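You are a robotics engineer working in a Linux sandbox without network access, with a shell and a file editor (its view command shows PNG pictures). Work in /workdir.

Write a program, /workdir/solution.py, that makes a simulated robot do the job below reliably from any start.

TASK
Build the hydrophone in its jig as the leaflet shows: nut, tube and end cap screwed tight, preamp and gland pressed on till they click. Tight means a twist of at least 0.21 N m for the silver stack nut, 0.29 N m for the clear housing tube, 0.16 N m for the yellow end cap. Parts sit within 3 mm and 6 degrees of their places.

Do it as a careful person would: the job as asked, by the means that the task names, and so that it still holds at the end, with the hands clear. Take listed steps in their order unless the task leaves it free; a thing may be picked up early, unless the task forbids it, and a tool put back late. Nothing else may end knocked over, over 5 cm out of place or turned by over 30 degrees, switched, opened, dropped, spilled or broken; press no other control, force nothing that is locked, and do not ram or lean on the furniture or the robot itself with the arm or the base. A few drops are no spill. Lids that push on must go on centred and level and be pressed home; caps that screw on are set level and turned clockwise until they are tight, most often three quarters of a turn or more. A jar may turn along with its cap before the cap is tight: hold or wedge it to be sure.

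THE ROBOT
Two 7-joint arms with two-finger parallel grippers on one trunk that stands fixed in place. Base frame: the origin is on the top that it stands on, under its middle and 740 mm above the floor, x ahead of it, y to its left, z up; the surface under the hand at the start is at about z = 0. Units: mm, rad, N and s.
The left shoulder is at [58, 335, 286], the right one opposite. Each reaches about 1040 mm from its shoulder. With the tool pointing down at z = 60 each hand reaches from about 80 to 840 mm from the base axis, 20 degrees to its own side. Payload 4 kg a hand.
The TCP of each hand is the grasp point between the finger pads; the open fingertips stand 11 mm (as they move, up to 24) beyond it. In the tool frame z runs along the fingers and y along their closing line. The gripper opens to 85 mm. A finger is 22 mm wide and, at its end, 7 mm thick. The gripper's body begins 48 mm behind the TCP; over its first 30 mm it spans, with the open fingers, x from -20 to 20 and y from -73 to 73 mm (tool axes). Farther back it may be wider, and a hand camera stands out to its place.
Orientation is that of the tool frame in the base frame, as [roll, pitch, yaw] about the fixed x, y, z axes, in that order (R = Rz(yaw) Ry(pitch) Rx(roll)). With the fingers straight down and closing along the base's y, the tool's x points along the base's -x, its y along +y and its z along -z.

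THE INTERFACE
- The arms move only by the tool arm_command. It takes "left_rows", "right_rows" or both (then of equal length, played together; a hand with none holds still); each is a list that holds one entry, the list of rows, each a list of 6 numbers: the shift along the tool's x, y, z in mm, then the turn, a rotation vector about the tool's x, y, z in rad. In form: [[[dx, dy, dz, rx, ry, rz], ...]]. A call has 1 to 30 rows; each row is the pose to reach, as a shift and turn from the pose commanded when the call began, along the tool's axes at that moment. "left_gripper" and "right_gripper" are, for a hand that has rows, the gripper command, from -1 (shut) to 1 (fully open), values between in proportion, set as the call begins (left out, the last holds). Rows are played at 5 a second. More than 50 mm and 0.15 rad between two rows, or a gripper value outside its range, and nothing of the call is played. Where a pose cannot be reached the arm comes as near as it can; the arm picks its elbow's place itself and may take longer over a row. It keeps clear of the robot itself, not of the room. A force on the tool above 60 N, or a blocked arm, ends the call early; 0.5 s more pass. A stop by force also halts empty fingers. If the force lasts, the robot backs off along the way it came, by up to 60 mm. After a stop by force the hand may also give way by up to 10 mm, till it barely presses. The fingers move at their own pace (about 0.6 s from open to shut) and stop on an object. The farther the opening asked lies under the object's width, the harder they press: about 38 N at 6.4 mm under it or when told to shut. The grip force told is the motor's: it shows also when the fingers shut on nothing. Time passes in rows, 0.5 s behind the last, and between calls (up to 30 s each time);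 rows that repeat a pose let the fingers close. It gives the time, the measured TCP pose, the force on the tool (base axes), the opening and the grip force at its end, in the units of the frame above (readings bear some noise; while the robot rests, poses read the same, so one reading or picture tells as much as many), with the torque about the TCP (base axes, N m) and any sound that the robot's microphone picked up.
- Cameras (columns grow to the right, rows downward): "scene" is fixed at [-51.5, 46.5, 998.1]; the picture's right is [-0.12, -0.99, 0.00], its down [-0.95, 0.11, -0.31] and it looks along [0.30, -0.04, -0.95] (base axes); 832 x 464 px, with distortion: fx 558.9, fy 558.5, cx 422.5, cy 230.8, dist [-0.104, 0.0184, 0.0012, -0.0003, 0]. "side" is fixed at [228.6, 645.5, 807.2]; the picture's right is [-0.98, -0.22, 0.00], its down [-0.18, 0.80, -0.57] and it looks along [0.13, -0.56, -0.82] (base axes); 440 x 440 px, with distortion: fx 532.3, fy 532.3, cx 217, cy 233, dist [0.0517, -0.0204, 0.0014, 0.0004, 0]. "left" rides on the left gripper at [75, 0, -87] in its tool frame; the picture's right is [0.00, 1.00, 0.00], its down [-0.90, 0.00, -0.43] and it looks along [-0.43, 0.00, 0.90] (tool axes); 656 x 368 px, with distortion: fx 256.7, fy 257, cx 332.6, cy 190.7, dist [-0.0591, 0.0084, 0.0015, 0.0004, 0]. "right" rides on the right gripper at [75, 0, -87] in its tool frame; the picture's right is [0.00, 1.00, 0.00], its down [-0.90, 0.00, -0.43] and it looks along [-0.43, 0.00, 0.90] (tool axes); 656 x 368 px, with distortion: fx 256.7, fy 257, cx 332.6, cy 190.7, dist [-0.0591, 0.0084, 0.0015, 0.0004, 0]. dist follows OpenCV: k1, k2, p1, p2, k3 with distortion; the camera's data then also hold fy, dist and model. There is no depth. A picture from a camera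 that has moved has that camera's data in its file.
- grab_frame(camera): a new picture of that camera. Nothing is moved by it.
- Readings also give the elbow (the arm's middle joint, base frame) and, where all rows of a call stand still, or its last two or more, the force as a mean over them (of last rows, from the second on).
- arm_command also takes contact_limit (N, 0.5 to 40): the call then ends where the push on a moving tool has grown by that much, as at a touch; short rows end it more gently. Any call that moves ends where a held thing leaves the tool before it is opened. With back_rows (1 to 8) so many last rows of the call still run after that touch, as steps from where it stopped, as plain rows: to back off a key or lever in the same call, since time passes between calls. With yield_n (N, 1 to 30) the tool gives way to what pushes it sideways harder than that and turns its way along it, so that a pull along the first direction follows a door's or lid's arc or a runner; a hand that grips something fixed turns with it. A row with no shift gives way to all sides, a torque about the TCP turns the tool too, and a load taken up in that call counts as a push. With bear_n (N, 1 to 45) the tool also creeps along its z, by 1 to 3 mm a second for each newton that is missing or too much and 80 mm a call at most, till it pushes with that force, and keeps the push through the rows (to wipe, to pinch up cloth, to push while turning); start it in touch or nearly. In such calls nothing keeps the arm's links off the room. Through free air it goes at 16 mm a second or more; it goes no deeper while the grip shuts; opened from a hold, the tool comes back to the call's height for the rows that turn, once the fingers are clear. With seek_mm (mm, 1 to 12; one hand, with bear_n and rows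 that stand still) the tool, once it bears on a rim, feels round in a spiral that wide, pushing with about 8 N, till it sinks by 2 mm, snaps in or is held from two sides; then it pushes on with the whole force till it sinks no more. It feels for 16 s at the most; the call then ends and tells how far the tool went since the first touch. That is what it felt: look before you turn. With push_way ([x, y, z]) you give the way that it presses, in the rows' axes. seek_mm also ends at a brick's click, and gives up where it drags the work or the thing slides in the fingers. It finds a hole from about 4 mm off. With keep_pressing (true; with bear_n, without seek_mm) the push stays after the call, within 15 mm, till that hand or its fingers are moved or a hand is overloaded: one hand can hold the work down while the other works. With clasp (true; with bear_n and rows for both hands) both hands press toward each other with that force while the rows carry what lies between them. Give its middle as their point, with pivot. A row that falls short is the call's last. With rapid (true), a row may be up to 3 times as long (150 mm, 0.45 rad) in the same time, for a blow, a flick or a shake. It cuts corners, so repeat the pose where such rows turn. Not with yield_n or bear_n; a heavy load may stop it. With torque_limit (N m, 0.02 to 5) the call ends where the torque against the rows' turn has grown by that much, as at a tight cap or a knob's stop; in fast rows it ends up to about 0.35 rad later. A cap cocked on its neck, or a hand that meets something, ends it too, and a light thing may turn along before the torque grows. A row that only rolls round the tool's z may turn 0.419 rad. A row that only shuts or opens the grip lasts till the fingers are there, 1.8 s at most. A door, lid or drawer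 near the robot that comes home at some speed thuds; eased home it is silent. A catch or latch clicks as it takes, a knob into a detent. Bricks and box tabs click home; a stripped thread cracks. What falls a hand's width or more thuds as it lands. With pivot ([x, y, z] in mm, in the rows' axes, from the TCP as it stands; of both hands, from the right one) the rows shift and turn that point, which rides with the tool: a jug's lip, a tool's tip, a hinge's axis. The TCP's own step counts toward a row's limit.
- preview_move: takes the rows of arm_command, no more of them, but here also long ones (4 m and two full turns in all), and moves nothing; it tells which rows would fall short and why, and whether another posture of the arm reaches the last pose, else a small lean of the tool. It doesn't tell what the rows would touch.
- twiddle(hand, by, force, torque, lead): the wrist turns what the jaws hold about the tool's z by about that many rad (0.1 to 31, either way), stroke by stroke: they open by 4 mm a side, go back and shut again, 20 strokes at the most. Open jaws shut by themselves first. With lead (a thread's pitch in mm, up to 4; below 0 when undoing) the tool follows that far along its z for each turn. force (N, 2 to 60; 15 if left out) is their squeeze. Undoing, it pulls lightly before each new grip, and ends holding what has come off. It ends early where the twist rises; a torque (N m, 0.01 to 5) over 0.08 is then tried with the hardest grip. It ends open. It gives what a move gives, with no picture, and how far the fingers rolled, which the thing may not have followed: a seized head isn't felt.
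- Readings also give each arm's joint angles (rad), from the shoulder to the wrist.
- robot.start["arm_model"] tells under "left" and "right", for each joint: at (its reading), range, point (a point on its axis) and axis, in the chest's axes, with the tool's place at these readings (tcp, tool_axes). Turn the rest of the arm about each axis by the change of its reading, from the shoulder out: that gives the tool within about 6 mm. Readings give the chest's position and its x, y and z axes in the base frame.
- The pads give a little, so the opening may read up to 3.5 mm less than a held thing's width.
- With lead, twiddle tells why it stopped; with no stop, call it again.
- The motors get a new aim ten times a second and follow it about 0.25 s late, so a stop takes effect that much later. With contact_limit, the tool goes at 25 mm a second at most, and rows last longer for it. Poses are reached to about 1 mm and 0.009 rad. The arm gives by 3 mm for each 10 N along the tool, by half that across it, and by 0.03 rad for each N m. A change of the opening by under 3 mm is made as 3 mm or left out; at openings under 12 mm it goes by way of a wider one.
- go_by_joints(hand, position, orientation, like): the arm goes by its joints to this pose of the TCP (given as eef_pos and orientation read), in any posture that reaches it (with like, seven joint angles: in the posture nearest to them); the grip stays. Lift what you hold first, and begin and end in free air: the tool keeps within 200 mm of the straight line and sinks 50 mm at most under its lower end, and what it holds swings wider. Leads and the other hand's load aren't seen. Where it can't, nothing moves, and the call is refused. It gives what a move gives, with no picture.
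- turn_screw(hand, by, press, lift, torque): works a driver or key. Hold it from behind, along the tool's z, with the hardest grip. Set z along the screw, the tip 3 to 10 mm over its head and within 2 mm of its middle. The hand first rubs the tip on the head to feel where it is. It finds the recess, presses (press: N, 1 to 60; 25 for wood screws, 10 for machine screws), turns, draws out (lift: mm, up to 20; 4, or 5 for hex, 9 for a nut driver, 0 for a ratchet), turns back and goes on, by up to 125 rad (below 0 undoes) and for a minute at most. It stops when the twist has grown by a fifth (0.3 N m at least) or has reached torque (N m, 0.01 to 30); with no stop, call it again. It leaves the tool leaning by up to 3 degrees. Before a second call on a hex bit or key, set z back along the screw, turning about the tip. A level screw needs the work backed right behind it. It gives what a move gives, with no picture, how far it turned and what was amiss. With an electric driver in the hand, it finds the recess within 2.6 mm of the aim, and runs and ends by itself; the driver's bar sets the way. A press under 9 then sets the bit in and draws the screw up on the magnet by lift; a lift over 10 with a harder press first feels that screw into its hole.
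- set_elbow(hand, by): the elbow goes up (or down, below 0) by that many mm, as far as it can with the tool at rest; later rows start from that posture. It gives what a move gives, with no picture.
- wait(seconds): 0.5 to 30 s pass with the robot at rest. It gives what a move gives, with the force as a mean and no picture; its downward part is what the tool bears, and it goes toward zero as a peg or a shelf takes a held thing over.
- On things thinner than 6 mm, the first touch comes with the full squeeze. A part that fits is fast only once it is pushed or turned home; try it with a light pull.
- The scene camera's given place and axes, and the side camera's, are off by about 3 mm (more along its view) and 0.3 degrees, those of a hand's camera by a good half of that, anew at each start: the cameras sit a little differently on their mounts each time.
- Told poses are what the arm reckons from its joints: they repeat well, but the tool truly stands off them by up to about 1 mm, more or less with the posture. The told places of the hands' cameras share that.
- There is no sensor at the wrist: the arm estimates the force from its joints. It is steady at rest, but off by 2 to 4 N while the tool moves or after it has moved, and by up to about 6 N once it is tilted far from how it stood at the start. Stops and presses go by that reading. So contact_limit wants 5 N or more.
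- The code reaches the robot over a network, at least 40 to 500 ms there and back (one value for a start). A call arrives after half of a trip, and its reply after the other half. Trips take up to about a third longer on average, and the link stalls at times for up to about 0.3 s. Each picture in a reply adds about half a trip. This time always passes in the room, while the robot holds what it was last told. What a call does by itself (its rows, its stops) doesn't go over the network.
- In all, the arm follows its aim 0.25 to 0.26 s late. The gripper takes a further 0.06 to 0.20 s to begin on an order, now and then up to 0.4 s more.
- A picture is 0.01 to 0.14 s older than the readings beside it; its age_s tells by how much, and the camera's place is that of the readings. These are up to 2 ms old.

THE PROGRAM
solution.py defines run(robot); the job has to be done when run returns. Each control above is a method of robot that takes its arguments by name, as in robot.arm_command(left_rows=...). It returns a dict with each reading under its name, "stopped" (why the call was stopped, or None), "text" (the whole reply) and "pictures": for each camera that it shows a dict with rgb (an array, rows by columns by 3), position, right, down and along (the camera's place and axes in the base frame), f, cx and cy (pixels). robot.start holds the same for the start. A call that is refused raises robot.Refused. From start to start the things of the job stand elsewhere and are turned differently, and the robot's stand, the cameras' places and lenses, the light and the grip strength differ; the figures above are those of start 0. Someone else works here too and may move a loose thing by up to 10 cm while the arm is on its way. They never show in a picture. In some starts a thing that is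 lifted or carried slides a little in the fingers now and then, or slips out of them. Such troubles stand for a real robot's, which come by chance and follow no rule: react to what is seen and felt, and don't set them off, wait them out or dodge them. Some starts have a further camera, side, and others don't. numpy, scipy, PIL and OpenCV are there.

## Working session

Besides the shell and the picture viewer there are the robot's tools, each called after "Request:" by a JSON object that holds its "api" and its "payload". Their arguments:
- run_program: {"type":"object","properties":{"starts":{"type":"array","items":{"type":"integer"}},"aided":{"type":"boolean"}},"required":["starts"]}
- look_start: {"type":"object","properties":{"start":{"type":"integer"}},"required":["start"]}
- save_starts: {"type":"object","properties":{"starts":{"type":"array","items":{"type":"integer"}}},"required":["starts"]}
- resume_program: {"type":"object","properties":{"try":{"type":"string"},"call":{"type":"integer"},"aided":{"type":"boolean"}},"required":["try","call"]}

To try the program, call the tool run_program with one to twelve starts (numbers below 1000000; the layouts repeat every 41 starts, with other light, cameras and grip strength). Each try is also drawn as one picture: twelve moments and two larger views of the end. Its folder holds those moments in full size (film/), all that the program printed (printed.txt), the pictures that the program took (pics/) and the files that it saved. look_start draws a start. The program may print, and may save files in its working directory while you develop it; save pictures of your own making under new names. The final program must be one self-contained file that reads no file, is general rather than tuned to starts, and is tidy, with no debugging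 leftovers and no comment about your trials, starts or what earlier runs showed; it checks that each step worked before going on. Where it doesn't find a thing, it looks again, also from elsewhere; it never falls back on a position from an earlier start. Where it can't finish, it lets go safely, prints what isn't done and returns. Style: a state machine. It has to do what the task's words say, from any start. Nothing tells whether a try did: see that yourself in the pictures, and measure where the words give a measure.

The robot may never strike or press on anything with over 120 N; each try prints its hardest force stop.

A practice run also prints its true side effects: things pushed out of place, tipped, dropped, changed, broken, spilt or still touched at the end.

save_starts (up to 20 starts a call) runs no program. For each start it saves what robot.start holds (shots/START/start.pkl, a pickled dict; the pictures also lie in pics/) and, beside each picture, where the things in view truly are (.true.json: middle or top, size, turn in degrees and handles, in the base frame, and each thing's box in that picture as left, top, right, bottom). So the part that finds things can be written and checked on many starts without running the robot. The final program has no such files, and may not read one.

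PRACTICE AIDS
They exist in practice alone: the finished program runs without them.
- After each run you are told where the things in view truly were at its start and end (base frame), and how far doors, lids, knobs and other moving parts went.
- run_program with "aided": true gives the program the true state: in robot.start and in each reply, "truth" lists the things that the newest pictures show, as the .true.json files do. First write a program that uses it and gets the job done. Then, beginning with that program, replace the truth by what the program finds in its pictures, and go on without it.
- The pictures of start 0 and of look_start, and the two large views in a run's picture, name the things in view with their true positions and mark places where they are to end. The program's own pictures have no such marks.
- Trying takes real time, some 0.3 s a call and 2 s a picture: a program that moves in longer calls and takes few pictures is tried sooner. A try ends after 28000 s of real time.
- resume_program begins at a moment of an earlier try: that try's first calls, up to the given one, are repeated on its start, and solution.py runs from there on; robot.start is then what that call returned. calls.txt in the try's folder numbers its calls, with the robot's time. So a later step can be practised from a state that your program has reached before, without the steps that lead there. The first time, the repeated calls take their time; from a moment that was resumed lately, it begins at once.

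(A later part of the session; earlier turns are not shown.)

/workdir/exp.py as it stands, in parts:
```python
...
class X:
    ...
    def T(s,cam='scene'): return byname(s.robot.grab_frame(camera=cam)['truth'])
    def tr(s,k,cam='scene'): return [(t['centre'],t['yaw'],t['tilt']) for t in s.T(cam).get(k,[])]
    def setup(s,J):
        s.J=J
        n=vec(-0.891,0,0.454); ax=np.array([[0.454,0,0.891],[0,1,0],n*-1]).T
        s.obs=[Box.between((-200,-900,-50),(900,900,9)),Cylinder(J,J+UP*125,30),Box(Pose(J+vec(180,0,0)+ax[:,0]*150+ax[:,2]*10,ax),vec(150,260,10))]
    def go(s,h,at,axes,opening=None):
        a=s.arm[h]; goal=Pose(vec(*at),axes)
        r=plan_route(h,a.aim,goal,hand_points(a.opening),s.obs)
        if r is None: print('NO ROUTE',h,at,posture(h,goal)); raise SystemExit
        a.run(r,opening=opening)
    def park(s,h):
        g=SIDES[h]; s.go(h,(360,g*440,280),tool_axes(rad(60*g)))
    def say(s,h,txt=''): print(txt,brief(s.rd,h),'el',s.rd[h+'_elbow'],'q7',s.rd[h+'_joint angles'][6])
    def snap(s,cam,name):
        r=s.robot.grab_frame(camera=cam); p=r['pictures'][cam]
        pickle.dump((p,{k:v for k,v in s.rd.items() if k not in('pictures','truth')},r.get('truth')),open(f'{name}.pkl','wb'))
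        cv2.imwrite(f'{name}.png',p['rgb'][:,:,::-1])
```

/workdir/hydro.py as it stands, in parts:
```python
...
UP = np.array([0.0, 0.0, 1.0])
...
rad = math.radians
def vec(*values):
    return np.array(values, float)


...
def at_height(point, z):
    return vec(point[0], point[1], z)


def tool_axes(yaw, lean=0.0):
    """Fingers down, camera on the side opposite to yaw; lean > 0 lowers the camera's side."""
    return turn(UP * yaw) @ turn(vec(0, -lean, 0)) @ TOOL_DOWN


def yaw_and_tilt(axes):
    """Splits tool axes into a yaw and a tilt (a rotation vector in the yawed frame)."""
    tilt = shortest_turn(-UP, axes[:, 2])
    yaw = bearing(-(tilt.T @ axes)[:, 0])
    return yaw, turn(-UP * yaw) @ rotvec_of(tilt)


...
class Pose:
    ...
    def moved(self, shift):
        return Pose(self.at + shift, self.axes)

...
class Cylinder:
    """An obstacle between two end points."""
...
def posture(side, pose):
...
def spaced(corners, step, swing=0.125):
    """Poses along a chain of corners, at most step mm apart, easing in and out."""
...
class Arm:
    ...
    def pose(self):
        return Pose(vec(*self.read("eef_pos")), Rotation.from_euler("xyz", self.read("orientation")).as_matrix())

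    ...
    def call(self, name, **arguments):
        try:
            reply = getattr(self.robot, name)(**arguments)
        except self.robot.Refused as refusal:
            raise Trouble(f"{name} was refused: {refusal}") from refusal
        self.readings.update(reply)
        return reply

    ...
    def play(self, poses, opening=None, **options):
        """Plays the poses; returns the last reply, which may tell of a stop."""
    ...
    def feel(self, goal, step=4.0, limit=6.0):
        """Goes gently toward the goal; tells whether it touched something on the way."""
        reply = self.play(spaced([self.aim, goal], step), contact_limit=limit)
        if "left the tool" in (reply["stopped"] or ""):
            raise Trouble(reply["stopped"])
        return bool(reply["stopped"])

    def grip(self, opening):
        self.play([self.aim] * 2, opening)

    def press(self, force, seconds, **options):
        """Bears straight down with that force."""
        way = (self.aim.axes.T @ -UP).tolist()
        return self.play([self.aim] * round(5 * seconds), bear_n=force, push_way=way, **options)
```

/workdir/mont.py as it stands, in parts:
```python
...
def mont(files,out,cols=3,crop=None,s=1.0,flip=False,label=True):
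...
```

```bash
cd /workdir; cat src/a_geometry.py src/b_body.py src/c_arm.py
```

```text
"""Builds the hydrophone in its jig with a two-armed robot. Units: mm, rad, N."""
import math
from dataclasses import dataclass, replace

import cv2
import numpy as np
from scipy.optimize import least_squares
from scipy.spatial.transform import Rotation

# ---------------------------------------------------------------- geometry

UP = np.array([0.0, 0.0, 1.0])
TOOL_DOWN = np.diag([-1.0, 1.0, -1.0])
rad = math.radians


def vec(*values):
    return np.array(values, float)


def unit(v):
    return v / np.maximum(np.linalg.norm(v, axis=-1, keepdims=True), 1e-9)


def turn(rotvec):
    return Rotation.from_rotvec(rotvec).as_matrix()


def rotvec_of(matrix):
    return Rotation.from_matrix(matrix).as_rotvec()


def wrap(angle):
    return (angle + math.pi) % (2 * math.pi) - math.pi


def bearing(v):
    return math.atan2(v[1], v[0])


def heading(angle):
    return vec(math.cos(angle), math.sin(angle), 0)


def angle_between(a, b):
    return math.acos(np.clip(unit(a) @ unit(b), -1, 1))


def shortest_turn(a, b):
    """The least rotation that takes direction a to direction b."""
    return turn(unit(np.cross(a, b)) * angle_between(a, b))


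def at_height(point, z):
    return vec(point[0], point[1], z)


def tool_axes(yaw, lean=0.0):
    """Fingers down, camera on the side opposite to yaw; lean > 0 lowers the camera's side."""
    return turn(UP * yaw) @ turn(vec(0, -lean, 0)) @ TOOL_DOWN


def yaw_and_tilt(axes):
    """Splits tool axes into a yaw and a tilt (a rotation vector in the yawed frame)."""
    tilt = shortest_turn(-UP, axes[:, 2])
    yaw = bearing(-(tilt.T @ axes)[:, 0])
    return yaw, turn(-UP * yaw) @ rotvec_of(tilt)


@dataclass
class Pose:
    at: np.ndarray
    axes: np.ndarray

    def to_world(self, points):
        return points @ self.axes.T + self.at

    def to_local(self, points):
        return (points - self.at) @ self.axes

    def moved(self, shift):
        return Pose(self.at + shift, self.axes)

    def towards(self, other, share):
        swing = rotvec_of(self.axes.T @ other.axes)
        return Pose(self.at + share * (other.at - self.at), self.axes @ turn(share * swing))


@dataclass
class Cylinder:
    """An obstacle between two end points."""
    foot: np.ndarray
    head: np.ndarray
    radius: float

    def distance(self, points):
        half = np.linalg.norm(self.head - self.foot) / 2
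        axis = unit(self.head - self.foot)
        offset = points - (self.foot + self.head) / 2
        along = offset @ axis
        out = np.sqrt(np.maximum((offset ** 2).sum(-1) - along ** 2, 0)) - self.radius
        over = np.abs(along) - half
        return np.hypot(np.maximum(out, 0), np.maximum(over, 0)) + np.minimum(np.maximum(out, over), 0)


@dataclass
class Box:
    """An obstacle with a pose and half sizes."""
    pose: Pose
    half: np.ndarray

    @staticmethod
    def between(low, high):
        low, high = vec(*low), vec(*high)
        return Box(Pose((low + high) / 2, np.eye(3)), (high - low) / 2)

    def distance(self, points):
        out = np.abs(self.pose.to_local(points)) - self.half
        return np.linalg.norm(np.maximum(out, 0), axis=-1) + np.minimum(out.max(-1), 0)


def clearance(points, obstacles):
    return min((float(o.distance(points).min()) for o in obstacles), default=math.inf)


# ---------------------------------------------------------------- the robot's body

SIDES = {"left": 1, "right": -1}
UPPER_ARM, FOREARM, WRIST_TO_TCP = 421.0, 314.5, 309.5
CAMERA_IN_TOOL = vec(75, 0, -87)
PAD_HALF, FULL_OPENING = 11.0, 85.0


def shoulder(side):
    return vec(58, 335 * SIDES[side], 286)


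def tip_reach(opening):
    """How far the fingertips stand beyond the TCP."""
    return float(np.interp(opening, [0, 20, 38, 57, 70.6, 85.3], [23.7, 23.8, 22.4, 19.2, 15.8, 10.7]))


def block_points(low, high, step):
    """Points on the faces of a box."""
    ticks = [np.linspace(a, b, max(2, math.ceil((b - a) / step) + 1)) for a, b in zip(low, high)]
    grid = np.stack(np.meshgrid(*ticks, indexing="ij"), -1).reshape(-1, 3)
    return grid[(np.isclose(grid, low) | np.isclose(grid, high)).any(1)]


def finger_points(opening):
    """Points on both fingers, in the tool frame."""
    y, tip = opening / 2, tip_reach(opening)
    one = np.vstack([block_points((-11, y, tip - 10), (11, y + 8, tip), 4),
                     block_points((-11, y, tip - 38), (11, y + 14, tip - 10), 7),
                     block_points((-17, y + 2, tip - 52), (17, y + 26, tip - 38), 9)])
    return np.vstack([one, one * vec(1, -1, 1)])


def housing_points(opening):
    """Points on the gripper's body, the camera and the wrist, in the tool frame."""
    span = 62 + 11 * opening / FULL_OPENING
    return np.vstack([block_points((-20, -span, -88), (20, span, -46), 14),
                      block_points((-58, -40, -135), (40, 40, -88), 18),
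                      block_points((52, -20, -125), (96, 20, -78), 14),
                      block_points((-46, -50, -200), (98, 50, -135), 26),
                      block_points((-44, -44, -340), (44, 44, -200), 44)])


def hand_points(opening):
    return np.vstack([finger_points(opening), housing_points(opening)])


@dataclass
class Posture:
    """The arm's shape with its elbow straight up."""
    elbow: np.ndarray
    wrist: np.ndarray
    roll: float       # the last joint, from 0 to 2 pi between its stops
    slack: float      # how far the nearest joint is from its limit (below 0: out of reach)


def posture(side, pose):
    start = shoulder(side)
    wrist = pose.at - WRIST_TO_TCP * pose.axes[:, 2]
    span = np.linalg.norm(wrist - start)
    line = (wrist - start) / span
    hinge = unit(np.cross(UP, line))
    along = (span ** 2 + UPPER_ARM ** 2 - FOREARM ** 2) / (2 * span)
    elbow = start + along * line + math.sqrt(max(UPPER_ARM ** 2 - along ** 2, 0)) * np.cross(line, hinge)
    forearm = unit(wrist - elbow)
    bend = angle_between(forearm, pose.axes[:, 2])
    wrist_hinge = unit(np.cross(forearm, pose.axes[:, 2]))
    roll = math.atan2(wrist_hinge @ -pose.axes[:, 0], wrist_hinge @ pose.axes[:, 1]) % (2 * math.pi)
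    slack = min((span - 256) / 100, (722 - span) / 100, 1.98 - bend, bend - 0.25,
                2.6 - angle_between(hinge, wrist_hinge), math.pi - 0.2 - abs(roll - math.pi),
                1.7 - abs(bearing(line)) + max(0.0, line[2] - 0.7) * 3)
    return Posture(elbow, wrist, roll, slack)


# ---------------------------------------------------------------- moving the arms

class Trouble(Exception):
    """A step did not work; the job looks again and tries anew."""


def spaced(corners, step, swing=0.125):
    """Poses along a chain of corners, at most step mm apart, easing in and out."""
    costs = [max(np.linalg.norm(b.at - a.at) / step, np.linalg.norm(rotvec_of(a.axes.T @ b.axes)) / swing, 1e-6)
             for a, b in zip(corners, corners[1:])]
    marks = np.r_[0, np.cumsum(costs)]
    count = math.ceil(marks[-1] + 1) if marks[-1] > 2 else math.ceil(marks[-1])
    paces = np.ones(count)
    if marks[-1] > 2:
        paces[[0, -1]] = 0.5
    poses = []
    for mark in np.cumsum(paces) / paces.sum() * marks[-1]:
        i = min(np.searchsorted(marks, mark) - 1, len(costs) - 1)
        poses.append(corners[i].towards(corners[i + 1], (mark - marks[i]) / costs[i]))
    return poses


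def sweep(side, start, goal, extra_turns, round_shoulder):
    """Poses from start to goal, in a line or in an arc round the shoulder."""
    (yaw0, tilt0), (yaw1, tilt1) = yaw_and_tilt(start.axes), yaw_and_tilt(goal.axes)
    yaw_change = wrap(yaw1 - yaw0) + 2 * math.pi * extra_turns
    w0, w1 = (p.at - WRIST_TO_TCP * p.axes[:, 2] - shoulder(side) for p in (start, goal))
    count = math.ceil(max(np.linalg.norm(goal.at - start.at) / 30, abs(yaw_change) / 0.15,
                          np.linalg.norm(tilt1 - tilt0) / 0.12, 1))
    poses = []
    for s in np.linspace(0, 1, count + 1)[1:]:
        axes = turn(UP * (yaw0 + s * yaw_change)) @ turn(tilt0 + s * (tilt1 - tilt0)) @ TOOL_DOWN
        at = start.at + s * (goal.at - start.at)
        if round_shoulder:
            radius = (1 - s) * np.hypot(*w0[:2]) + s * np.hypot(*w1[:2])
            wrist = radius * heading(bearing(w0) + s * wrap(bearing(w1) - bearing(w0)))
            at = at_height(shoulder(side) + wrist + WRIST_TO_TCP * axes[:, 2], at[2])
        poses.append(Pose(at, axes))
    return poses


def within_reach(side, poses):
    """Whether the arm can run through the poses with its elbow up; the first may be strained."""
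    last = posture(side, poses[0])
    least = min(last.slack, 0) - 0.03
    for pose in poses[1:]:
        now = posture(side, pose)
        if now.slack < least or abs(now.roll - last.roll) > 1.2:
            return False
        last = now
    return True


def plan_route(side, start, goal, points, obstacles, margin=22.0):
    """A chain of poses to the goal that is in reach and keeps the points off the obstacles."""
    ends = [clearance(p.to_world(points), obstacles) for p in (start, goal)]
    level = max(start.at[2], goal.at[2])
    for height in [None] + [level + rise for rise in (0, 50, 100, 160, 230) if level + rise < 420]:
        first, last = ((p if height is None else Pose(at_height(p.at, height), p.axes)) for p in (start, goal))
        for extra_turns in (0, 1, -1):
            for round_shoulder in (False, True):
                poses = [start] + spaced([start, first], 25) + sweep(side, first, last, extra_turns, round_shoulder)
                poses += spaced([last, goal], 25)
                if not within_reach(side, poses):
                    continue
                away = [[np.linalg.norm(p.at - end.at) for end in (start, goal)] for p in poses]
                needs = np.minimum((ends + 0.1 * np.array(away) - 2).min(1), margin)
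                if all(clearance(p.to_world(points), obstacles) >= need for p, need in zip(poses, needs)):
                    return poses
    return None


class Arm:
    """One arm with its gripper. It keeps track of the pose that was last commanded."""

    def __init__(self, robot, side, readings):
        self.robot, self.side, self.readings = robot, side, readings
        self.aim = self.pose
        self.opening = FULL_OPENING

    def read(self, name):
        return self.readings[f"{self.side}_{name}"]

    @property
    def pose(self):
        return Pose(vec(*self.read("eef_pos")), Rotation.from_euler("xyz", self.read("orientation")).as_matrix())

    @property
    def width(self):
        return self.read("width")

    def call(self, name, **arguments):
        try:
            reply = getattr(self.robot, name)(**arguments)
        except self.robot.Refused as refusal:
            raise Trouble(f"{name} was refused: {refusal}") from refusal
        self.readings.update(reply)
        return reply

    def rows(self, poses):
        """As many of the poses as fit into one call, as rows."""
        rows = [np.zeros(6)]
        for pose in poses[:30]:
            row = np.r_[self.aim.to_local(pose.at), rotvec_of(self.aim.axes.T @ pose.axes)]
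            if len(rows) > 1 and np.linalg.norm(row[3:] - rows[-1][3:]) > 0.148:
                break
            rows.append(row)
        return [row.tolist() for row in rows[1:]]

    def play(self, poses, opening=None, **options):
        """Plays the poses; returns the last reply, which may tell of a stop."""
        while True:
            rows = self.rows(poses)
            if opening is not None:
                self.opening = float(np.clip(opening, 0, FULL_OPENING))
                options[f"{self.side}_gripper"] = 2 * self.opening / FULL_OPENING - 1
            reply = self.call("arm_command", **{f"{self.side}_rows": [rows]}, **options)
            self.aim = poses[len(rows) - 1]
            astray = np.linalg.norm(self.pose.at - self.aim.at) > 4
            if reply["stopped"] or astray or "bear_n" in options:
                self.aim = self.pose
                return reply
            self.aim = self.aim.towards(self.pose, 0.2)
            poses = poses[len(rows):]
            if not poses:
                return reply

    def run(self, corners, step=40.0, opening=None):
        """Goes through the corners in free air."""
        reply = self.play(spaced([self.aim] + corners, step), opening)
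        if reply["stopped"]:
            raise Trouble(reply["stopped"])
        if np.linalg.norm(self.pose.at - corners[-1].at) > 5:
            raise Trouble(f"the {self.side} hand fell short of its aim")

    def feel(self, goal, step=4.0, limit=6.0):
        """Goes gently toward the goal; tells whether it touched something on the way."""
        reply = self.play(spaced([self.aim, goal], step), contact_limit=limit)
        if "left the tool" in (reply["stopped"] or ""):
            raise Trouble(reply["stopped"])
        return bool(reply["stopped"])

    def grip(self, opening):
        self.play([self.aim] * 2, opening)

    def press(self, force, seconds, **options):
        """Bears straight down with that force."""
        way = (self.aim.axes.T @ -UP).tolist()
        return self.play([self.aim] * round(5 * seconds), bear_n=force, push_way=way, **options)
```

```bash
cd /workdir; cat exp.py; cat solution.py; cat devlib.py; cat mont.py; cat lay.py
```

```text
from hydro import *
from devlib import byname,brief
import pickle
class X:
    def __init__(s,robot):
        s.robot=robot; s.rd=dict(robot.start)
        if 'left_eef_pos' not in s.rd: s.rd.update(robot.wait(seconds=0.5))
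        s.arm={h:Arm(robot,h,s.rd) for h in SIDES}; s.obs=[]
    def T(s,cam='scene'): return byname(s.robot.grab_frame(camera=cam)['truth'])
    def tr(s,k,cam='scene'): return [(t['centre'],t['yaw'],t['tilt']) for t in s.T(cam).get(k,[])]
    def setup(s,J):
        s.J=J
        n=vec(-0.891,0,0.454); ax=np.array([[0.454,0,0.891],[0,1,0],n*-1]).T
        s.obs=[Box.between((-200,-900,-50),(900,900,9)),Cylinder(J,J+UP*125,30),Box(Pose(J+vec(180,0,0)+ax[:,0]*150+ax[:,2]*10,ax),vec(150,260,10))]
    def go(s,h,at,axes,opening=None):
        a=s.arm[h]; goal=Pose(vec(*at),axes)
        r=plan_route(h,a.aim,goal,hand_points(a.opening),s.obs)
        if r is None: print('NO ROUTE',h,at,posture(h,goal)); raise SystemExit
        a.run(r,opening=opening)
    def park(s,h):
        g=SIDES[h]; s.go(h,(360,g*440,280),tool_axes(rad(60*g)))
    def say(s,h,txt=''): print(txt,brief(s.rd,h),'el',s.rd[h+'_elbow'],'q7',s.rd[h+'_joint angles'][6])
    def snap(s,cam,name):
        r=s.robot.grab_frame(camera=cam); p=r['pictures'][cam]
        pickle.dump((p,{k:v for k,v in s.rd.items() if k not in('pictures','truth')},r.get('truth')),open(f'{name}.pkl','wb'))
        cv2.imwrite(f'{name}.png',p['rgb'][:,:,::-1])
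import sys; sys.path.insert(0,'/workdir')
from exp import *
def run(robot):
    x=X(robot); J=vec(305,-40,0); x.setup(J)
    h='left'; a=x.arm[h]; a.opening=0
    loc=a.aim.to_local(vec(*x.T()['tube'][0]['centre']))
    S=J+vec(90,200,0)
    g=max((Pose(at_height(S,65)-R@loc,R) for R in [tool_axes(rad(y),rad(-60)) for y in range(0,360,10)]),key=lambda g:posture(h,g).slack-(posture(h,g).wrist[1]<200)); R=g.axes; print(posture(h,g),yaw_and_tilt(R))
    x.go(h,g.at+UP*50,R); x.say(h); print(x.tr('tube')); x.snap(h,'tube_upr')
    print(a.feel(g.moved(-UP*6),3)); x.say(h,'down'); a.grip(85); a.run([a.aim.moved(-R[:,2]*70)],20); print(x.tr('tube'))
    x.go(h,(430,330,300),tool_axes(rad(90)))
    r='right'
    R=tool_axes(rad(35),rad(45)); x.go(r,S+vec(-30,-25,170),R); x.snap(r,'tube_side'); x.say(r)
    R=tool_axes(rad(30),rad(55)); x.go(r,S+vec(0,-60,290),R); x.say(r)
    for k,yw in enumerate((35,125)):
        x.go(h,S+vec(150,90,150),tool_axes(rad(yw))); x.snap(r,f'hand{k}')
    x.park(r)
    R=tool_axes(rad(90)); c=vec(*x.T()['tube'][0]['centre'])
    x.go(h,at_height(c,170)-R[:,0]*75,R); x.snap(h,'tube_top')
    x.go(h,at_height(c,170),R,opening=80); a.feel(Pose(at_height(c,121-12),R),8); a.grip(0); x.say(h,'regrip')
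    a.run([a.aim.moved(UP*130)],25); x.go(h,J+UP*(130+100),R); x.snap(h,'tube_held')
    print(a.feel(Pose(J+UP*(45+100),R),8),a.feel(Pose(J+UP*(15+100),R),2)); x.say(h,'on boss'); print(x.tr('tube'))
    a.press(6,1.6); x.say(h,'bear'); print(x.tr('tube'))
    for i in range(6):
        q=a.call('twiddle',hand=h,by=4,lead=2,torque=0.4,force=15); x.say(h); print(x.tr('tube'))
        if q['stopped']: break
import numpy as np, cv2, pickle, os, math
from scipy.spatial.transform import Rotation as Rot
def Rz(a): return Rot.from_euler('z',a).as_matrix()
def Ry(a): return Rot.from_euler('y',a).as_matrix()
def Rx(a): return Rot.from_euler('x',a).as_matrix()
DOWN=np.diag([-1.,1,-1])
class Rig:
    def __init__(s,robot):
        s.robot=robot; s.r=dict(robot.start); s.n=0
    def pose(s,h):
        return np.array(s.r[h+'_eef_pos'],float), Rot.from_euler('xyz',s.r[h+'_orientation']).as_matrix()
    def upd(s,r):
        s.r.update(r); return r
    def move(s,h,p,R=None,grip=None,step=40,rstep=0.13,hold=0,**kw):
        while True:
            p0,R0=s.pose(h)
            if R is None: R=R0
            d=R0.T@(np.array(p,float)-p0); w=Rot.from_matrix(R0.T@R).as_rotvec()
            n=max(1,math.ceil(np.linalg.norm(d)/step),math.ceil(np.linalg.norm(w)/rstep))
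            m=min(n,30-hold)
            rows=[[float(x) for x in np.r_[d,w]*(i+1)/n] for i in range(m)]
            rows+= [rows[-1]]*hold
            a={h+'_rows':[rows]}
            if grip is not None: a[h+'_gripper']=grip
            r=s.upd(s.robot.arm_command(**a,**kw))
            if m==n or r['stopped']: return r
    def snap(s,cam,name):
        r=s.robot.grab_frame(camera=cam)
        p=r['pictures'][cam]
        pickle.dump((p,{k:v for k,v in s.r.items() if k not in('pictures',)},r.get('truth')),open(f'{name}.pkl','wb'))
        cv2.imwrite(f'{name}.png',p['rgb'][:,:,::-1])
        return p
def tool(yaw=0,lean=0):
    """yaw about base z; lean>0: fingers point toward +x (before yaw), body leans to the camera side"""
    return Rz(math.radians(yaw))@Ry(-math.radians(lean))@DOWN
def byname(truth):
    T={}
    for t in truth:
        w=t['name'].split(); k=w[1] if w[-1]=='ring' else w[-1]
        T.setdefault(k,[]).append(t)
    return T
def gv(w): return max(-1,min(1,w/42.5-1))
def brief(r,h):
    extra=[l for l in r['text'].split('\n') if not l.startswith(('left_','right_','chest','t:','left joints','right joints'))]
    return f"{h[0]} t={r['t']} p={r[h+'_eef_pos']} o={r[h+'_orientation']} F={r[h+'_contact_force']} M={r[h+'_moment']} w={r[h+'_width']} gf={r[h+'_grip_force']} stop={r['stopped']} {extra}"
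def proj(p,P):
    P=np.atleast_2d(P)-p['position']; x=P@p['right']; y=P@p['down']; z=P@p['along']
    x=x/z;y=y/z;k1,k2,p1,p2,k3=p['dist']; r2=x*x+y*y; f=1+k1*r2+k2*r2*r2
    return np.stack([p['cx']+p['f']*(x*f+2*p1*x*y+p2*(r2+2*x*x)),p['cy']+p['fy']*(y*f+p1*(r2+2*y*y)+2*p2*x*y)],-1)
def ortho(p,c,u,v,half_u,half_v,res=0.25):
    """resample picture p on the plane through c spanned by u (right) and v (up)"""
    a=np.arange(-half_u,half_u,res); b=np.arange(half_v,-half_v,-res)
    A,B=np.meshgrid(a,b); P=np.array(c,float)+A[...,None]*np.array(u,float)+B[...,None]*np.array(v,float)
    q=proj(p,P.reshape(-1,3)).reshape(*A.shape,2).astype(np.float32)
    return cv2.remap(np.ascontiguousarray(p['rgb'][:,:,::-1]),q[...,0],q[...,1],cv2.INTER_CUBIC)
def ruler(im,c0,c1,half_u,half_v,res,step=10):
    for z in range(int(np.ceil((c1-half_v)/step))*step,int(c1+half_v),step):
        y=int((c1+half_v-z)/res); cv2.line(im,(0,y),(25,y),(255,0,255),1); cv2.putText(im,str(z),(27,y+4),0,0.4,(255,0,255),1)
        cv2.line(im,(im.shape[1]-25,y),(im.shape[1],y),(255,0,255),1)
    for x in range(int(np.ceil((c0-half_u)/step))*step,int(c0+half_u),step):
        X=int((x-c0+half_u)/res); cv2.line(im,(X,0),(X,15),(255,0,255),1); cv2.putText(im,str(x),(X-8,27),0,0.35,(255,0,255),1)
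    return im
def load(f): return pickle.load(open(f,'rb'))
def tipz(w): return float(np.interp(w,[0,20,38,57,70.6,85.3],[23.7,23.8,22.4,19.2,15.8,10.7]))
def fine(g,h,p,R,tol=0.2,n=4,log=False):
    es=[]
    for i in range(n):
        g.move(h,p,R,hold=1); e=g.pose(h)[0]-p; es.append(np.round(e,1).tolist())
        if np.linalg.norm(e[:2])<tol: break
    if log: print('   fine',es)
def rel(g,h,d,n=1,hold=0,grip=None,**kw):
    R=g.pose(h)[1]; d=R.T@np.array(d,float)
    rows=[[float(x) for x in np.r_[d*(i+1)/n,0,0,0]] for i in range(n)]; rows+=[rows[-1]]*hold
    a={h+'_rows':[rows]}
    if grip is not None: a[h+'_gripper']=grip
    return g.upd(g.robot.arm_command(**a,**kw))
def brief(r,h):
    extra=[l[:260] for l in r['text'].split('\n') if not l.startswith(('left_','right_','chest','t:','left joints','right joints','stopped in row'))]
    return f"{h[0]} t={r['t']} p={r[h+'_eef_pos']} F={r[h+'_contact_force']} Mz={r[h+'_moment'][2]} w={r[h+'_width']} gf={r[h+'_grip_force']} {(r['stopped'] or '')[:70]} {extra or ''}"
def show(g,word,cam='scene'):
    t=g.robot.grab_frame(camera=cam)['truth']
    print('   truth',[(x['name'].split()[1],x['centre'],x['tilt']) for x in t if word in x['name']],[x['name'] for x in t if 'hydro' in x['name'] and 'leaf' not in x['name']])
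class Rig2(Rig):
    """tracks the commanded pose"""
    def __init__(s,robot):
        super().__init__(robot); s.cmd={h:s.pose(h) for h in('left','right')}
    def sync(s,h,a=1.0):
        p,R=s.pose(h); p0,R0=s.cmd[h]
        s.cmd[h]=(p0+a*(p-p0),R0@Rot.from_rotvec(a*Rot.from_matrix(R0.T@R).as_rotvec()).as_matrix())
    def move(s,h,p=None,R=None,grip=None,step=30,rstep=0.12,hold=0,d=None,**kw):
        if d is not None: p=s.cmd[h][0]+np.array(d,float)
        if p is None: p=s.cmd[h][0]
        if R is None: R=s.cmd[h][1]
        while True:
            p0,R0=s.cmd[h]
            d=R0.T@(np.array(p,float)-p0); w=Rot.from_matrix(R0.T@R).as_rotvec()
            n=max(1,math.ceil(np.linalg.norm(d)/step),math.ceil(np.linalg.norm(w)/rstep))
            m=min(n,30-hold)
            rows=[[float(x) for x in np.r_[d,w]*(i+1)/n] for i in range(m)]
            rows+= [rows[-1]]*hold
            a={h+'_rows':[rows]}
            if grip is not None: a[h+'_gripper']=grip
            r=s.upd(s.robot.arm_command(**a,**kw))
            s.cmd[h]=(p0+R0@d*m/n,R0@Rot.from_rotvec(w*m/n).as_matrix())
            s.sync(h,1.0 if (r['stopped'] or 'reach' in r['text'] or 'bear_n' in kw) else 0.2)
            if m==n or r['stopped']: return r
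    def call(s,name,h,**kw):
        r=s.upd(getattr(s.robot,name)(hand=h,**kw)); s.sync(h); return r
    def park(s,h):
        sg=1 if h=='left' else -1
        p=s.cmd[h][0]
        if p[2]<220: s.move(h,[p[0],p[1],220])
        s.move(h,[380,sg*420,260],tool(sg*40))
def put(g,J,h,c,d,ht,grip_z,yaw,zend,name,release=True):
    R=tool(yaw); under=c[2]-ht/2; zt=grip_z+tipz(d)
    g.park('left' if h=='right' else 'right')
    g.move(h,[c[0],c[1],190],R,grip=gv(d+14)); g.move(h,np.array([c[0],c[1],zt+25]),R)
    g.move(h,d=[0,0,-25],step=7,hold=1); print(name,brief(g.move(h,grip=-1,hold=2),h))
    dz=zt-under
    g.move(h,d=[0,0,12],step=4)
    g.move(h,[c[0],c[1],135+dz]); R=tool(0)
    g.move(h,J+[0,0,128+dz],R,hold=1)
    print('  ',brief(g.move(h,J+[0,0,zend+dz],step=4,contact_limit=6),h),'under',round(g.pose(h)[0][2]-dz,1))
    if release:
        g.move(h,grip=gv(d+14),hold=2); g.move(h,J+[0,0,190])
    return dz
def roll(g,h,ang,step=0.35,dz=0,grip=None,pre=0,**kw):
    n=math.ceil(abs(ang)/step)
    rows=[[0.]*6]*pre+[[0,0,dz*(i+1)/n,0,0,ang*(i+1)/n] for i in range(n)]
    a={h+'_rows':[rows]}
    if grip is not None: a[h+'_gripper']=grip
    r=g.upd(g.robot.arm_command(**a,**kw)); p,R=g.cmd[h]
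    g.cmd[h]=(p+R[:,2]*dz,R@Rz(ang)); g.sync(h,1.0 if r['stopped'] else 0.0)
    return r
def tr(g,word):
    return [(t['centre'],t['yaw'],t['tilt']) for t in g.robot.grab_frame(camera='scene')['truth'] if word in t['name']]
import cv2,numpy as np,sys
def mont(files,out,cols=3,crop=None,s=1.0,flip=False,label=True):
    ims=[]
    for f in files:
        im=cv2.imread(f) if isinstance(f,str) else f
        if crop: im=im[crop[1]:crop[3],crop[0]:crop[2]]
        if flip: im=im[::-1,::-1]
        im=np.ascontiguousarray(cv2.resize(im,None,fx=s,fy=s,interpolation=cv2.INTER_CUBIC if s>1 else cv2.INTER_AREA))
        if label and isinstance(f,str): cv2.putText(im,f.split('/')[-1][:-4],(3,14),0,0.5,(255,0,255),1)
        ims.append(im)
    H=max(i.shape[0] for i in ims); W=max(i.shape[1] for i in ims)
    ims=[cv2.copyMakeBorder(i,0,H-i.shape[0],0,W-i.shape[1],0) for i in ims]
    while len(ims)%cols: ims.append(np.zeros_like(ims[0]))
    cv2.imwrite(out,np.vstack([np.hstack(ims[i:i+cols]) for i in range(0,len(ims),cols)]))
import json,pickle,glob,sys
def truth(i):
    T={}
    for f in sorted(glob.glob(f'/workdir/shots/{i}/pics/*.true.json')):
        for th in json.load(open(f))['things']:
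            T[(th['name'],tuple(th['centre']))]=th
    return list(T.values())
if __name__=='__main__':
  for i in range(int(sys.argv[1]),int(sys.argv[2])):
    T=truth(i); s=[t for t in T if 'seal' in t['name']][0]['centre']; J=(s[0]-90,s[1]-120)
    out=f'{i:2d} J={J[0]:.0f},{J[1]:.0f} '
    for k in ('sleeve','weight','nut','preamp','tube','cap','gland','leaflet'):
        for t in T:
            if k in t['name'].split():
                c=t['centre']; out+=f"|{k[:3]} {c[0]:.0f},{c[1]:.0f},{c[2]:.0f}"+(f" t{t['tilt']}" if t['tilt'] else '')+(f" y{t['yaw']:.0f}" if k in('tube','gland','leaflet') else '')
    print(out,len(T))
```

```bash
cd /workdir; cat runs/013_start1/printed.txt | cut -c1-400; tail -12 runs/013_start1/calls.txt | cut -c1-300; ls runs/013_start1/film runs/013_start1; python lay.py 0 20
```

```text
Posture(elbow=array([421.10445188, 334.9030271 , 499.06371727]), wrist=array([605.27251169, 334.85384206, 244.12769916]), roll=0.38610563138681203, slack=0.1861056313868117) (0.6981317007977319, array([2.97773966e-16, 1.04719755e+00, 0.00000000e+00]))
 l t=64.5 p=[401.0, 161.8, 139.6] F=[-0.6, 2.2, 0.7] Mz=0.58 w=51.8 gf=44.4   el [401.2, 514.7, 447.9] q7 2.119
[([397.0, 160.0, 115.0], -17.0, 0)]
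True
down l t=70.0 p=[400.2, 162.7, 90.0] F=[-1.2, 1.0, 2.7] Mz=0.46 w=51.8 gf=44.7 stopped in row 20 (left hand): the force on the tool changed by as muc  el [415.1, 515.1, 416.0] q7 2.159
[([396.0, 160.0, 65.0], -17.0, 0)]
Traceback (most recent call last):
  File "solution.py", line 11, in run
    x.go(h,(430,330,300),tool_axes(rad(90)))
    ~~~~^^^^^^^^^^^^^^^^^^^^^^^^^^^^^^^^^^^^
  File "/workdir/exp.py", line 19, in go
    a.run(r,opening=opening)
    ~~~~~^^^^^^^^^^^^^^^^^^^
  File "/workdir/hydro.py", line 331, in run
    raise Trouble(reply["stopped"])
hydro.Trouble: stopped in row 3 (left hand): the force on the tool passed its limit at 60 N (the readings are from after the stop); the commanded pose is now the measured one
28 58.1 s arm_command
29 58.4 s grab_frame
30 60.5 s arm_command
31 60.7 s grab_frame
32 64.5 s arm_command
33 64.8 s grab_frame
34 65.2 s grab_frame
35 70.0 s arm_command
36 71.4 s arm_command
37 73.2 s arm_command
38 73.5 s grab_frame
39 75.0 s arm_command
runs/013_start1:
calls.txt
film
film.png
pics
printed.txt
solution.py
tube_upr.pkl
tube_upr.png

runs/013_start1/film:
00_0s.png
01_8s.png
02_16s.png
03_28s.png
04_33s.png
05_40s.png
06_51s.png
07_56s.png
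08_61s.png
09_70s.png
10_73s.png
11_75s.png
 0 J=305,60 |sle 230,405,23|wei 290,-311,7|nut 175,-140,16|pre 170,-245,16 t30|tub 470,244,35 t86 y-25|cap 401,-152,20|gla 363,105,18 t90 y-179|lea 589,47,133 y-90 16
 1 J=305,-40 |sle 255,82,32|wei 310,-215,16|nut 166,-241,16|pre 200,-293,18|tub 484,192,33 t84 y-76|cap 370,-317,19|gla 427,-187,18 t90 y-138|lea 593,-60,133 y-92 16
 2 J=355,10 |sle 319,339,23|wei 360,-225,16|nut 147,-221,7|pre 293,-287,18|tub 457,317,35 t83 y57|cap 450,-110,19|gla 431,-266,19 t90 y137 16
 3 J=305,-40 |sle 168,185,32|wei 272,-302,16|nut 184,-254,16|pre 323,-402,9|tub 373,290,32 t97 y62|cap 425,-82,19|gla 424,-185,19 t90 y56|lea 588,-12,133 y-89 16
 4 J=355,10 |sle 268,296,32|wei 323,-344,7|nut 89,-179,7|pre 202,-311,9|tub 412,339,27 t91 y-176|cap 450,-110,19|gla 409,-51,19 t90 y-16|lea 630,24,133 y-89 16
 5 J=355,-40 |sle 397,312,23|wei 373,-229,16|nut 226,-237,16|pre 362,-337,18|tub 484,176,35 t90 y-113|cap 478,-328,19|gla 419,-147,18 t90 y-140 16
 6 J=355,10 |sle 391,340,23|wei 219,-202,16|nut 361,-201,16|pre 216,-324,9|tub 445,-6,36 t91 y77|cap 468,-339,10|gla 421,68,19 t90 y-144|lea 635,-9,133 y-88 16
 7 J=305,60 |sle 277,184,32|wei 338,-308,7|nut 195,-213,16|pre 92,-171,9|tub 439,336,36 t91 y32|cap 402,99,19|gla 427,-203,19 t90 y139|lea 585,60,133 y-90 16
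 8 J=305,-90 |sle 348,-23,32|wei 252,-347,16|nut 288,-452,7|pre 195,-319,18|tub 367,240,32 t97 y91|cap 400,-132,19|gla 397,-406,9 t90 y-92|lea 592,-87,133 y-92 16
 9 J=305,10 |sle 297,77,32|wei 336,-202,16|nut 168,-266,16|pre 254,-361,9|tub 389,314,35 t83 y130|cap 407,-23,19|gla 434,-233,18 t90 y-89 16
10 J=355,-40 |sle 242,167,32|wei 401,-246,16|nut 193,-198,7|pre 204,-390,9|tub 505,256,36 t90 y65|cap 421,-360,15 t11|gla 429,-70,19 t90 y-107 16
11 J=305,60 |sle 244,139,32|wei 269,-243,15 t29|nut 48,-157,7|pre 350,-294,9|tub 443,-48,36 t91 y83|cap 356,-167,19|gla 421,20,19 t90 y-71|lea 585,60,133 y-90 16
12 J=305,-90 |sle 327,-33,32|wei 171,-393,15 t28|nut 259,-465,7|pre 346,-349,18|tub 380,206,35 t90 y17|cap 415,-168,19|gla 453,-352,18 t90 y-86|lea 593,-100,133 y-92 16
13 J=355,-140 |sle 356,-317,32|wei 364,-436,16|nut 255,-495,7|pre 253,-374,18|tub 433,93,36 t91 y-115|cap 484,-198,19|gla 433,-404,19 t90 y106 16
14 J=355,10 |sle 270,302,32|wei 281,-228,16|nut 363,-184,16|pre 315,-367,9|tub 523,294,35 t83 y12|cap 479,-36,19|gla 501,-316,10 t90 y-65|lea 635,10,133 y-90 16
15 J=355,10 |sle 326,292,32|wei 397,-228,16|nut 379,-360,7|pre 329,-231,18|tub 428,217,36 t91 y28|cap 445,-60,19|gla 489,-263,19 t90 y176 16
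16 J=355,10 |sle 170,314,23|wei 304,-297,14 t23|nut 103,-178,7|pre 402,-338,9|tub 422,258,36 t91 y65|cap 457,-125,19|gla 427,-236,19 t90 y-3 16
17 J=305,-40 |sle 181,283,6 t90|wei 316,-431,7|nut 168,-318,16|pre 185,-385,9|tub 400,234,35 t90 y-21|cap 404,-189,19|gla 409,-290,18 t90 y166|lea 586,-27,133 y-92 16
18 J=355,10 |sle 358,87,32|wei 370,-230,16|nut 358,-343,7|pre 297,-249,18|tub 453,264,36 t91 y110|cap 465,-79,19|gla 499,-202,19 t90 y-14 16
19 J=355,60 |sle 376,384,6 t90|wei 210,-212,14 t25|nut 370,-98,16|pre 276,-234,18|tub 447,63,36 t91 y76|cap 438,-197,19|gla 495,-216,19 t90 y-162 16
```

View /workdir/start0/pics/000_scene.png

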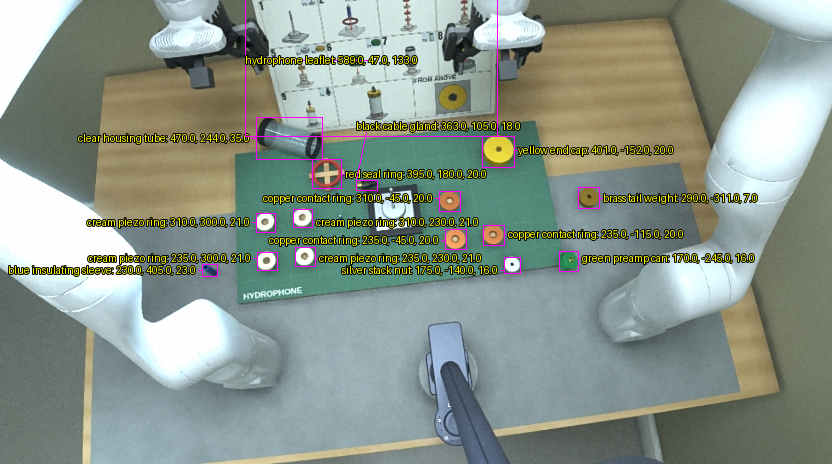

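```bash
cd /workdir; python -c "
from mont import mont
import cv2
print(cv2.imread('runs/013_start1/film/09_70s.png').shape)
mont(['runs/013_start1/film/'+f for f in ['08_61s.png','09_70s.png','10_73s.png','11_75s.png']],'v/a.png',2)"
```

```text
(400, 640, 3)
```

View /workdir/v/a.png

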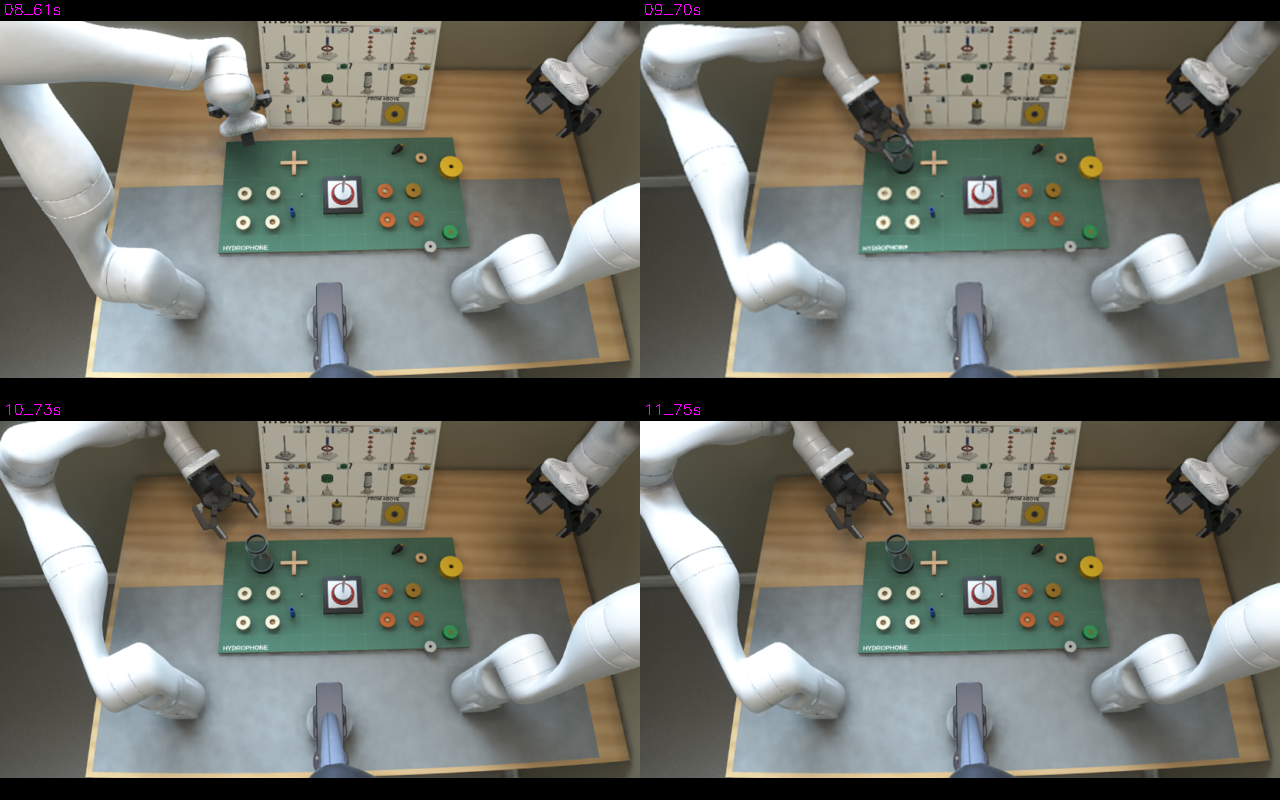

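```bash
cd /workdir
cat > solution.py <<'E'
import sys; sys.path.insert(0,'/workdir')
from exp import *
def run(robot):
    x=X(robot); J=vec(305,-40,0); x.setup(J)
    h='left'; a=x.arm[h]; a.opening=85
    c=vec(*x.T()['tube'][0]['centre']); S=at_height(c,0)
    y0,t0=yaw_and_tilt(a.aim.axes)
    a.run([Pose(vec(470,300,230),tool_axes(y0,rad(-30))),Pose(vec(450,300,280),tool_axes(y0))]); x.say(h)
    x.obs.append(Cylinder(S,S+UP*121,28))
    x.go(h,(430,330,300),tool_axes(rad(90)))
    r='right'
    R=tool_axes(rad(35),rad(45)); x.go(r,S+vec(-50,-45,170),R); x.snap(r,'tube_side'); x.say(r)
    R=tool_axes(rad(30),rad(55)); x.go(r,S+vec(-30,-90,290),R); x.say(r)
    for k,yw in enumerate((35,125)):
        x.go(h,S+vec(100,110,170),tool_axes(rad(yw))); x.snap(r,f'hand{k}')
    x.park(r)
    R=tool_axes(rad(90)); c=vec(*x.T()['tube'][0]['centre'])
    x.go(h,at_height(c,170)-R[:,0]*75,R); x.snap(h,'tube_top')
    x.go(h,at_height(c,170),R,opening=80); a.feel(Pose(at_height(c,121-12),R),8); a.grip(0); x.say(h,'regrip')
    x.obs.pop()
    a.run([a.aim.moved(UP*130)],25); x.go(h,J+UP*(130+100),R); x.snap(h,'tube_held')
    print(a.feel(Pose(J+UP*(45+100),R),8),a.feel(Pose(J+UP*(15+100),R),2)); x.say(h,'on boss'); print(x.tr('tube'))
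    a.press(6,1.6); x.say(h,'bear'); print(x.tr('tube'))
    for i in range(6):
        q=a.call('twiddle',hand=h,by=4,lead=2,torque=0.4,force=15); x.say(h); print(x.tr('tube'))
        if q['stopped']: break
E
```

```text
(no output)
```

Request:
{"api": "resume_program", "payload": {"try": "013_start1", "call": 38, "aided": true}}

```text
start 1: the program crashed; ended at 76 s after 2 calls; force stops 0; side effects: none; picture: runs/014_start1/film.png
truly, at the start (base frame, mm): red seal ring middle [395.0, 80.0, 20.0], turned -88.0 degrees; blue insulating sleeve middle [255.0, 82.0, 32.0], turned -92.0 degrees; cream piezo ring middle [310.0, 130.0, 21.0], turned -94.0 degrees; copper contact ring middle [235.0, -145.0, 20.0], turned -85.0 degrees; cream piezo ring middle [310.0, 200.0, 21.0], turned -89.0 degrees; copper contact ring middle [235.0, -215.0, 20.0], turned -89.0 degrees; cream piezo ring middle [235.0, 130.0, 21.0], turned -89.0 degrees; copper contact ring middle [310.0, -145.0, 20.0], turned -90.0 degrees; cream piezo ring middle [235.0, 200.0, 21.0], turned -94.0 degrees; brass tail weight middle [310.0, -215.0, 16.0], turned -92.0 degrees; silver stack nut middle [166.0, -241.0, 16.0], turned -60.0 degrees; green preamp can middle [200.0, -293.0, 18.0], turned 91.0 degrees; clear housing tube middle [484.0, 192.0, 33.0], turned -76.0 degrees; yellow end cap middle [370.0, -317.0, 19.0], turned 98.0 degrees; black cable gland middle [427.0, -187.0, 18.0], turned -138.0 degrees; hydrophone leaflet middle [593.0, -60.0, 133.0], turned -92.0 degrees
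truly, at the end (base frame, mm): red seal ring middle [304.0, -40.0, 22.0], turned 154.0 degrees; blue insulating sleeve middle [255.0, 82.0, 32.0], turned -92.0 degrees; cream piezo ring middle [310.0, 130.0, 21.0], turned -94.0 degrees; copper contact ring middle [235.0, -145.0, 20.0], turned -85.0 degrees; cream piezo ring middle [310.0, 200.0, 21.0], turned -89.0 degrees; copper contact ring middle [235.0, -215.0, 20.0], turned -89.0 degrees; cream piezo ring middle [235.0, 130.0, 21.0], turned -89.0 degrees; copper contact ring middle [310.0, -145.0, 20.0], turned -90.0 degrees; cream piezo ring middle [235.0, 200.0, 21.0], turned -94.0 degrees; brass tail weight middle [310.0, -215.0, 16.0], turned -92.0 degrees; silver stack nut middle [166.0, -241.0, 16.0], turned -60.0 degrees; green preamp can middle [200.0, -293.0, 18.0], turned 91.0 degrees; clear housing tube middle [396.0, 160.0, 65.0], turned -17.0 degrees; yellow end cap middle [370.0, -317.0, 19.0], turned 98.0 degrees; black cable gland middle [427.0, -187.0, 18.0], turned -138.0 degrees; hydrophone foot middle [305.0, -40.0, 66.0], turned -90.0 degrees
Traceback (most recent call last):
  File "solution.py", line 8, in run
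    a.run([Pose(vec(470,300,230),tool_axes(y0,rad(-30))),Pose(vec(450,300,280),tool_axes(y0))]); x.say(h)
    ~~~~~^^^^^^^^^^^^^^^^^^^^^^^^^^^^^^^^^^^^^^^^^^^^^^^^^^^^^^^^^^^^^^^^^^^^^^^^^^^^^^^^^^^^^^
  File "/workdir/hydro.py", line 331, in run
    raise Trouble(reply["stopped"])
hydro.Trouble: stopped in row 4 (left hand): the arm was blocked; the commanded pose is now the measured one
```

```bash
cd /workdir; cat > solution.py <<'E'
import sys; sys.path.insert(0,'/workdir')
from exp import *
def run(robot):
    x=X(robot); J=vec(305,-40,0); x.setup(J)
    h='left'; a=x.arm[h]; a.opening=85
    def st(): print(x.rd['left_eef_pos'],np.round(yaw_and_tilt(a.pose.axes)[1],2),x.rd['left_joint angles'],x.rd['left_elbow'],posture(h,a.pose), x.rd['left_contact_force'],x.rd['stopped'])
    st()
    y0,t0=yaw_and_tilt(a.aim.axes)
    for p in spaced([a.aim,Pose(vec(470,300,230),tool_axes(y0,rad(-30)))],20,0.08):
        r=a.play([p]); st()
        if r['stopped']: print(r['text']); break
    x.snap('scene','s')
E
```

```text
(no output)
```

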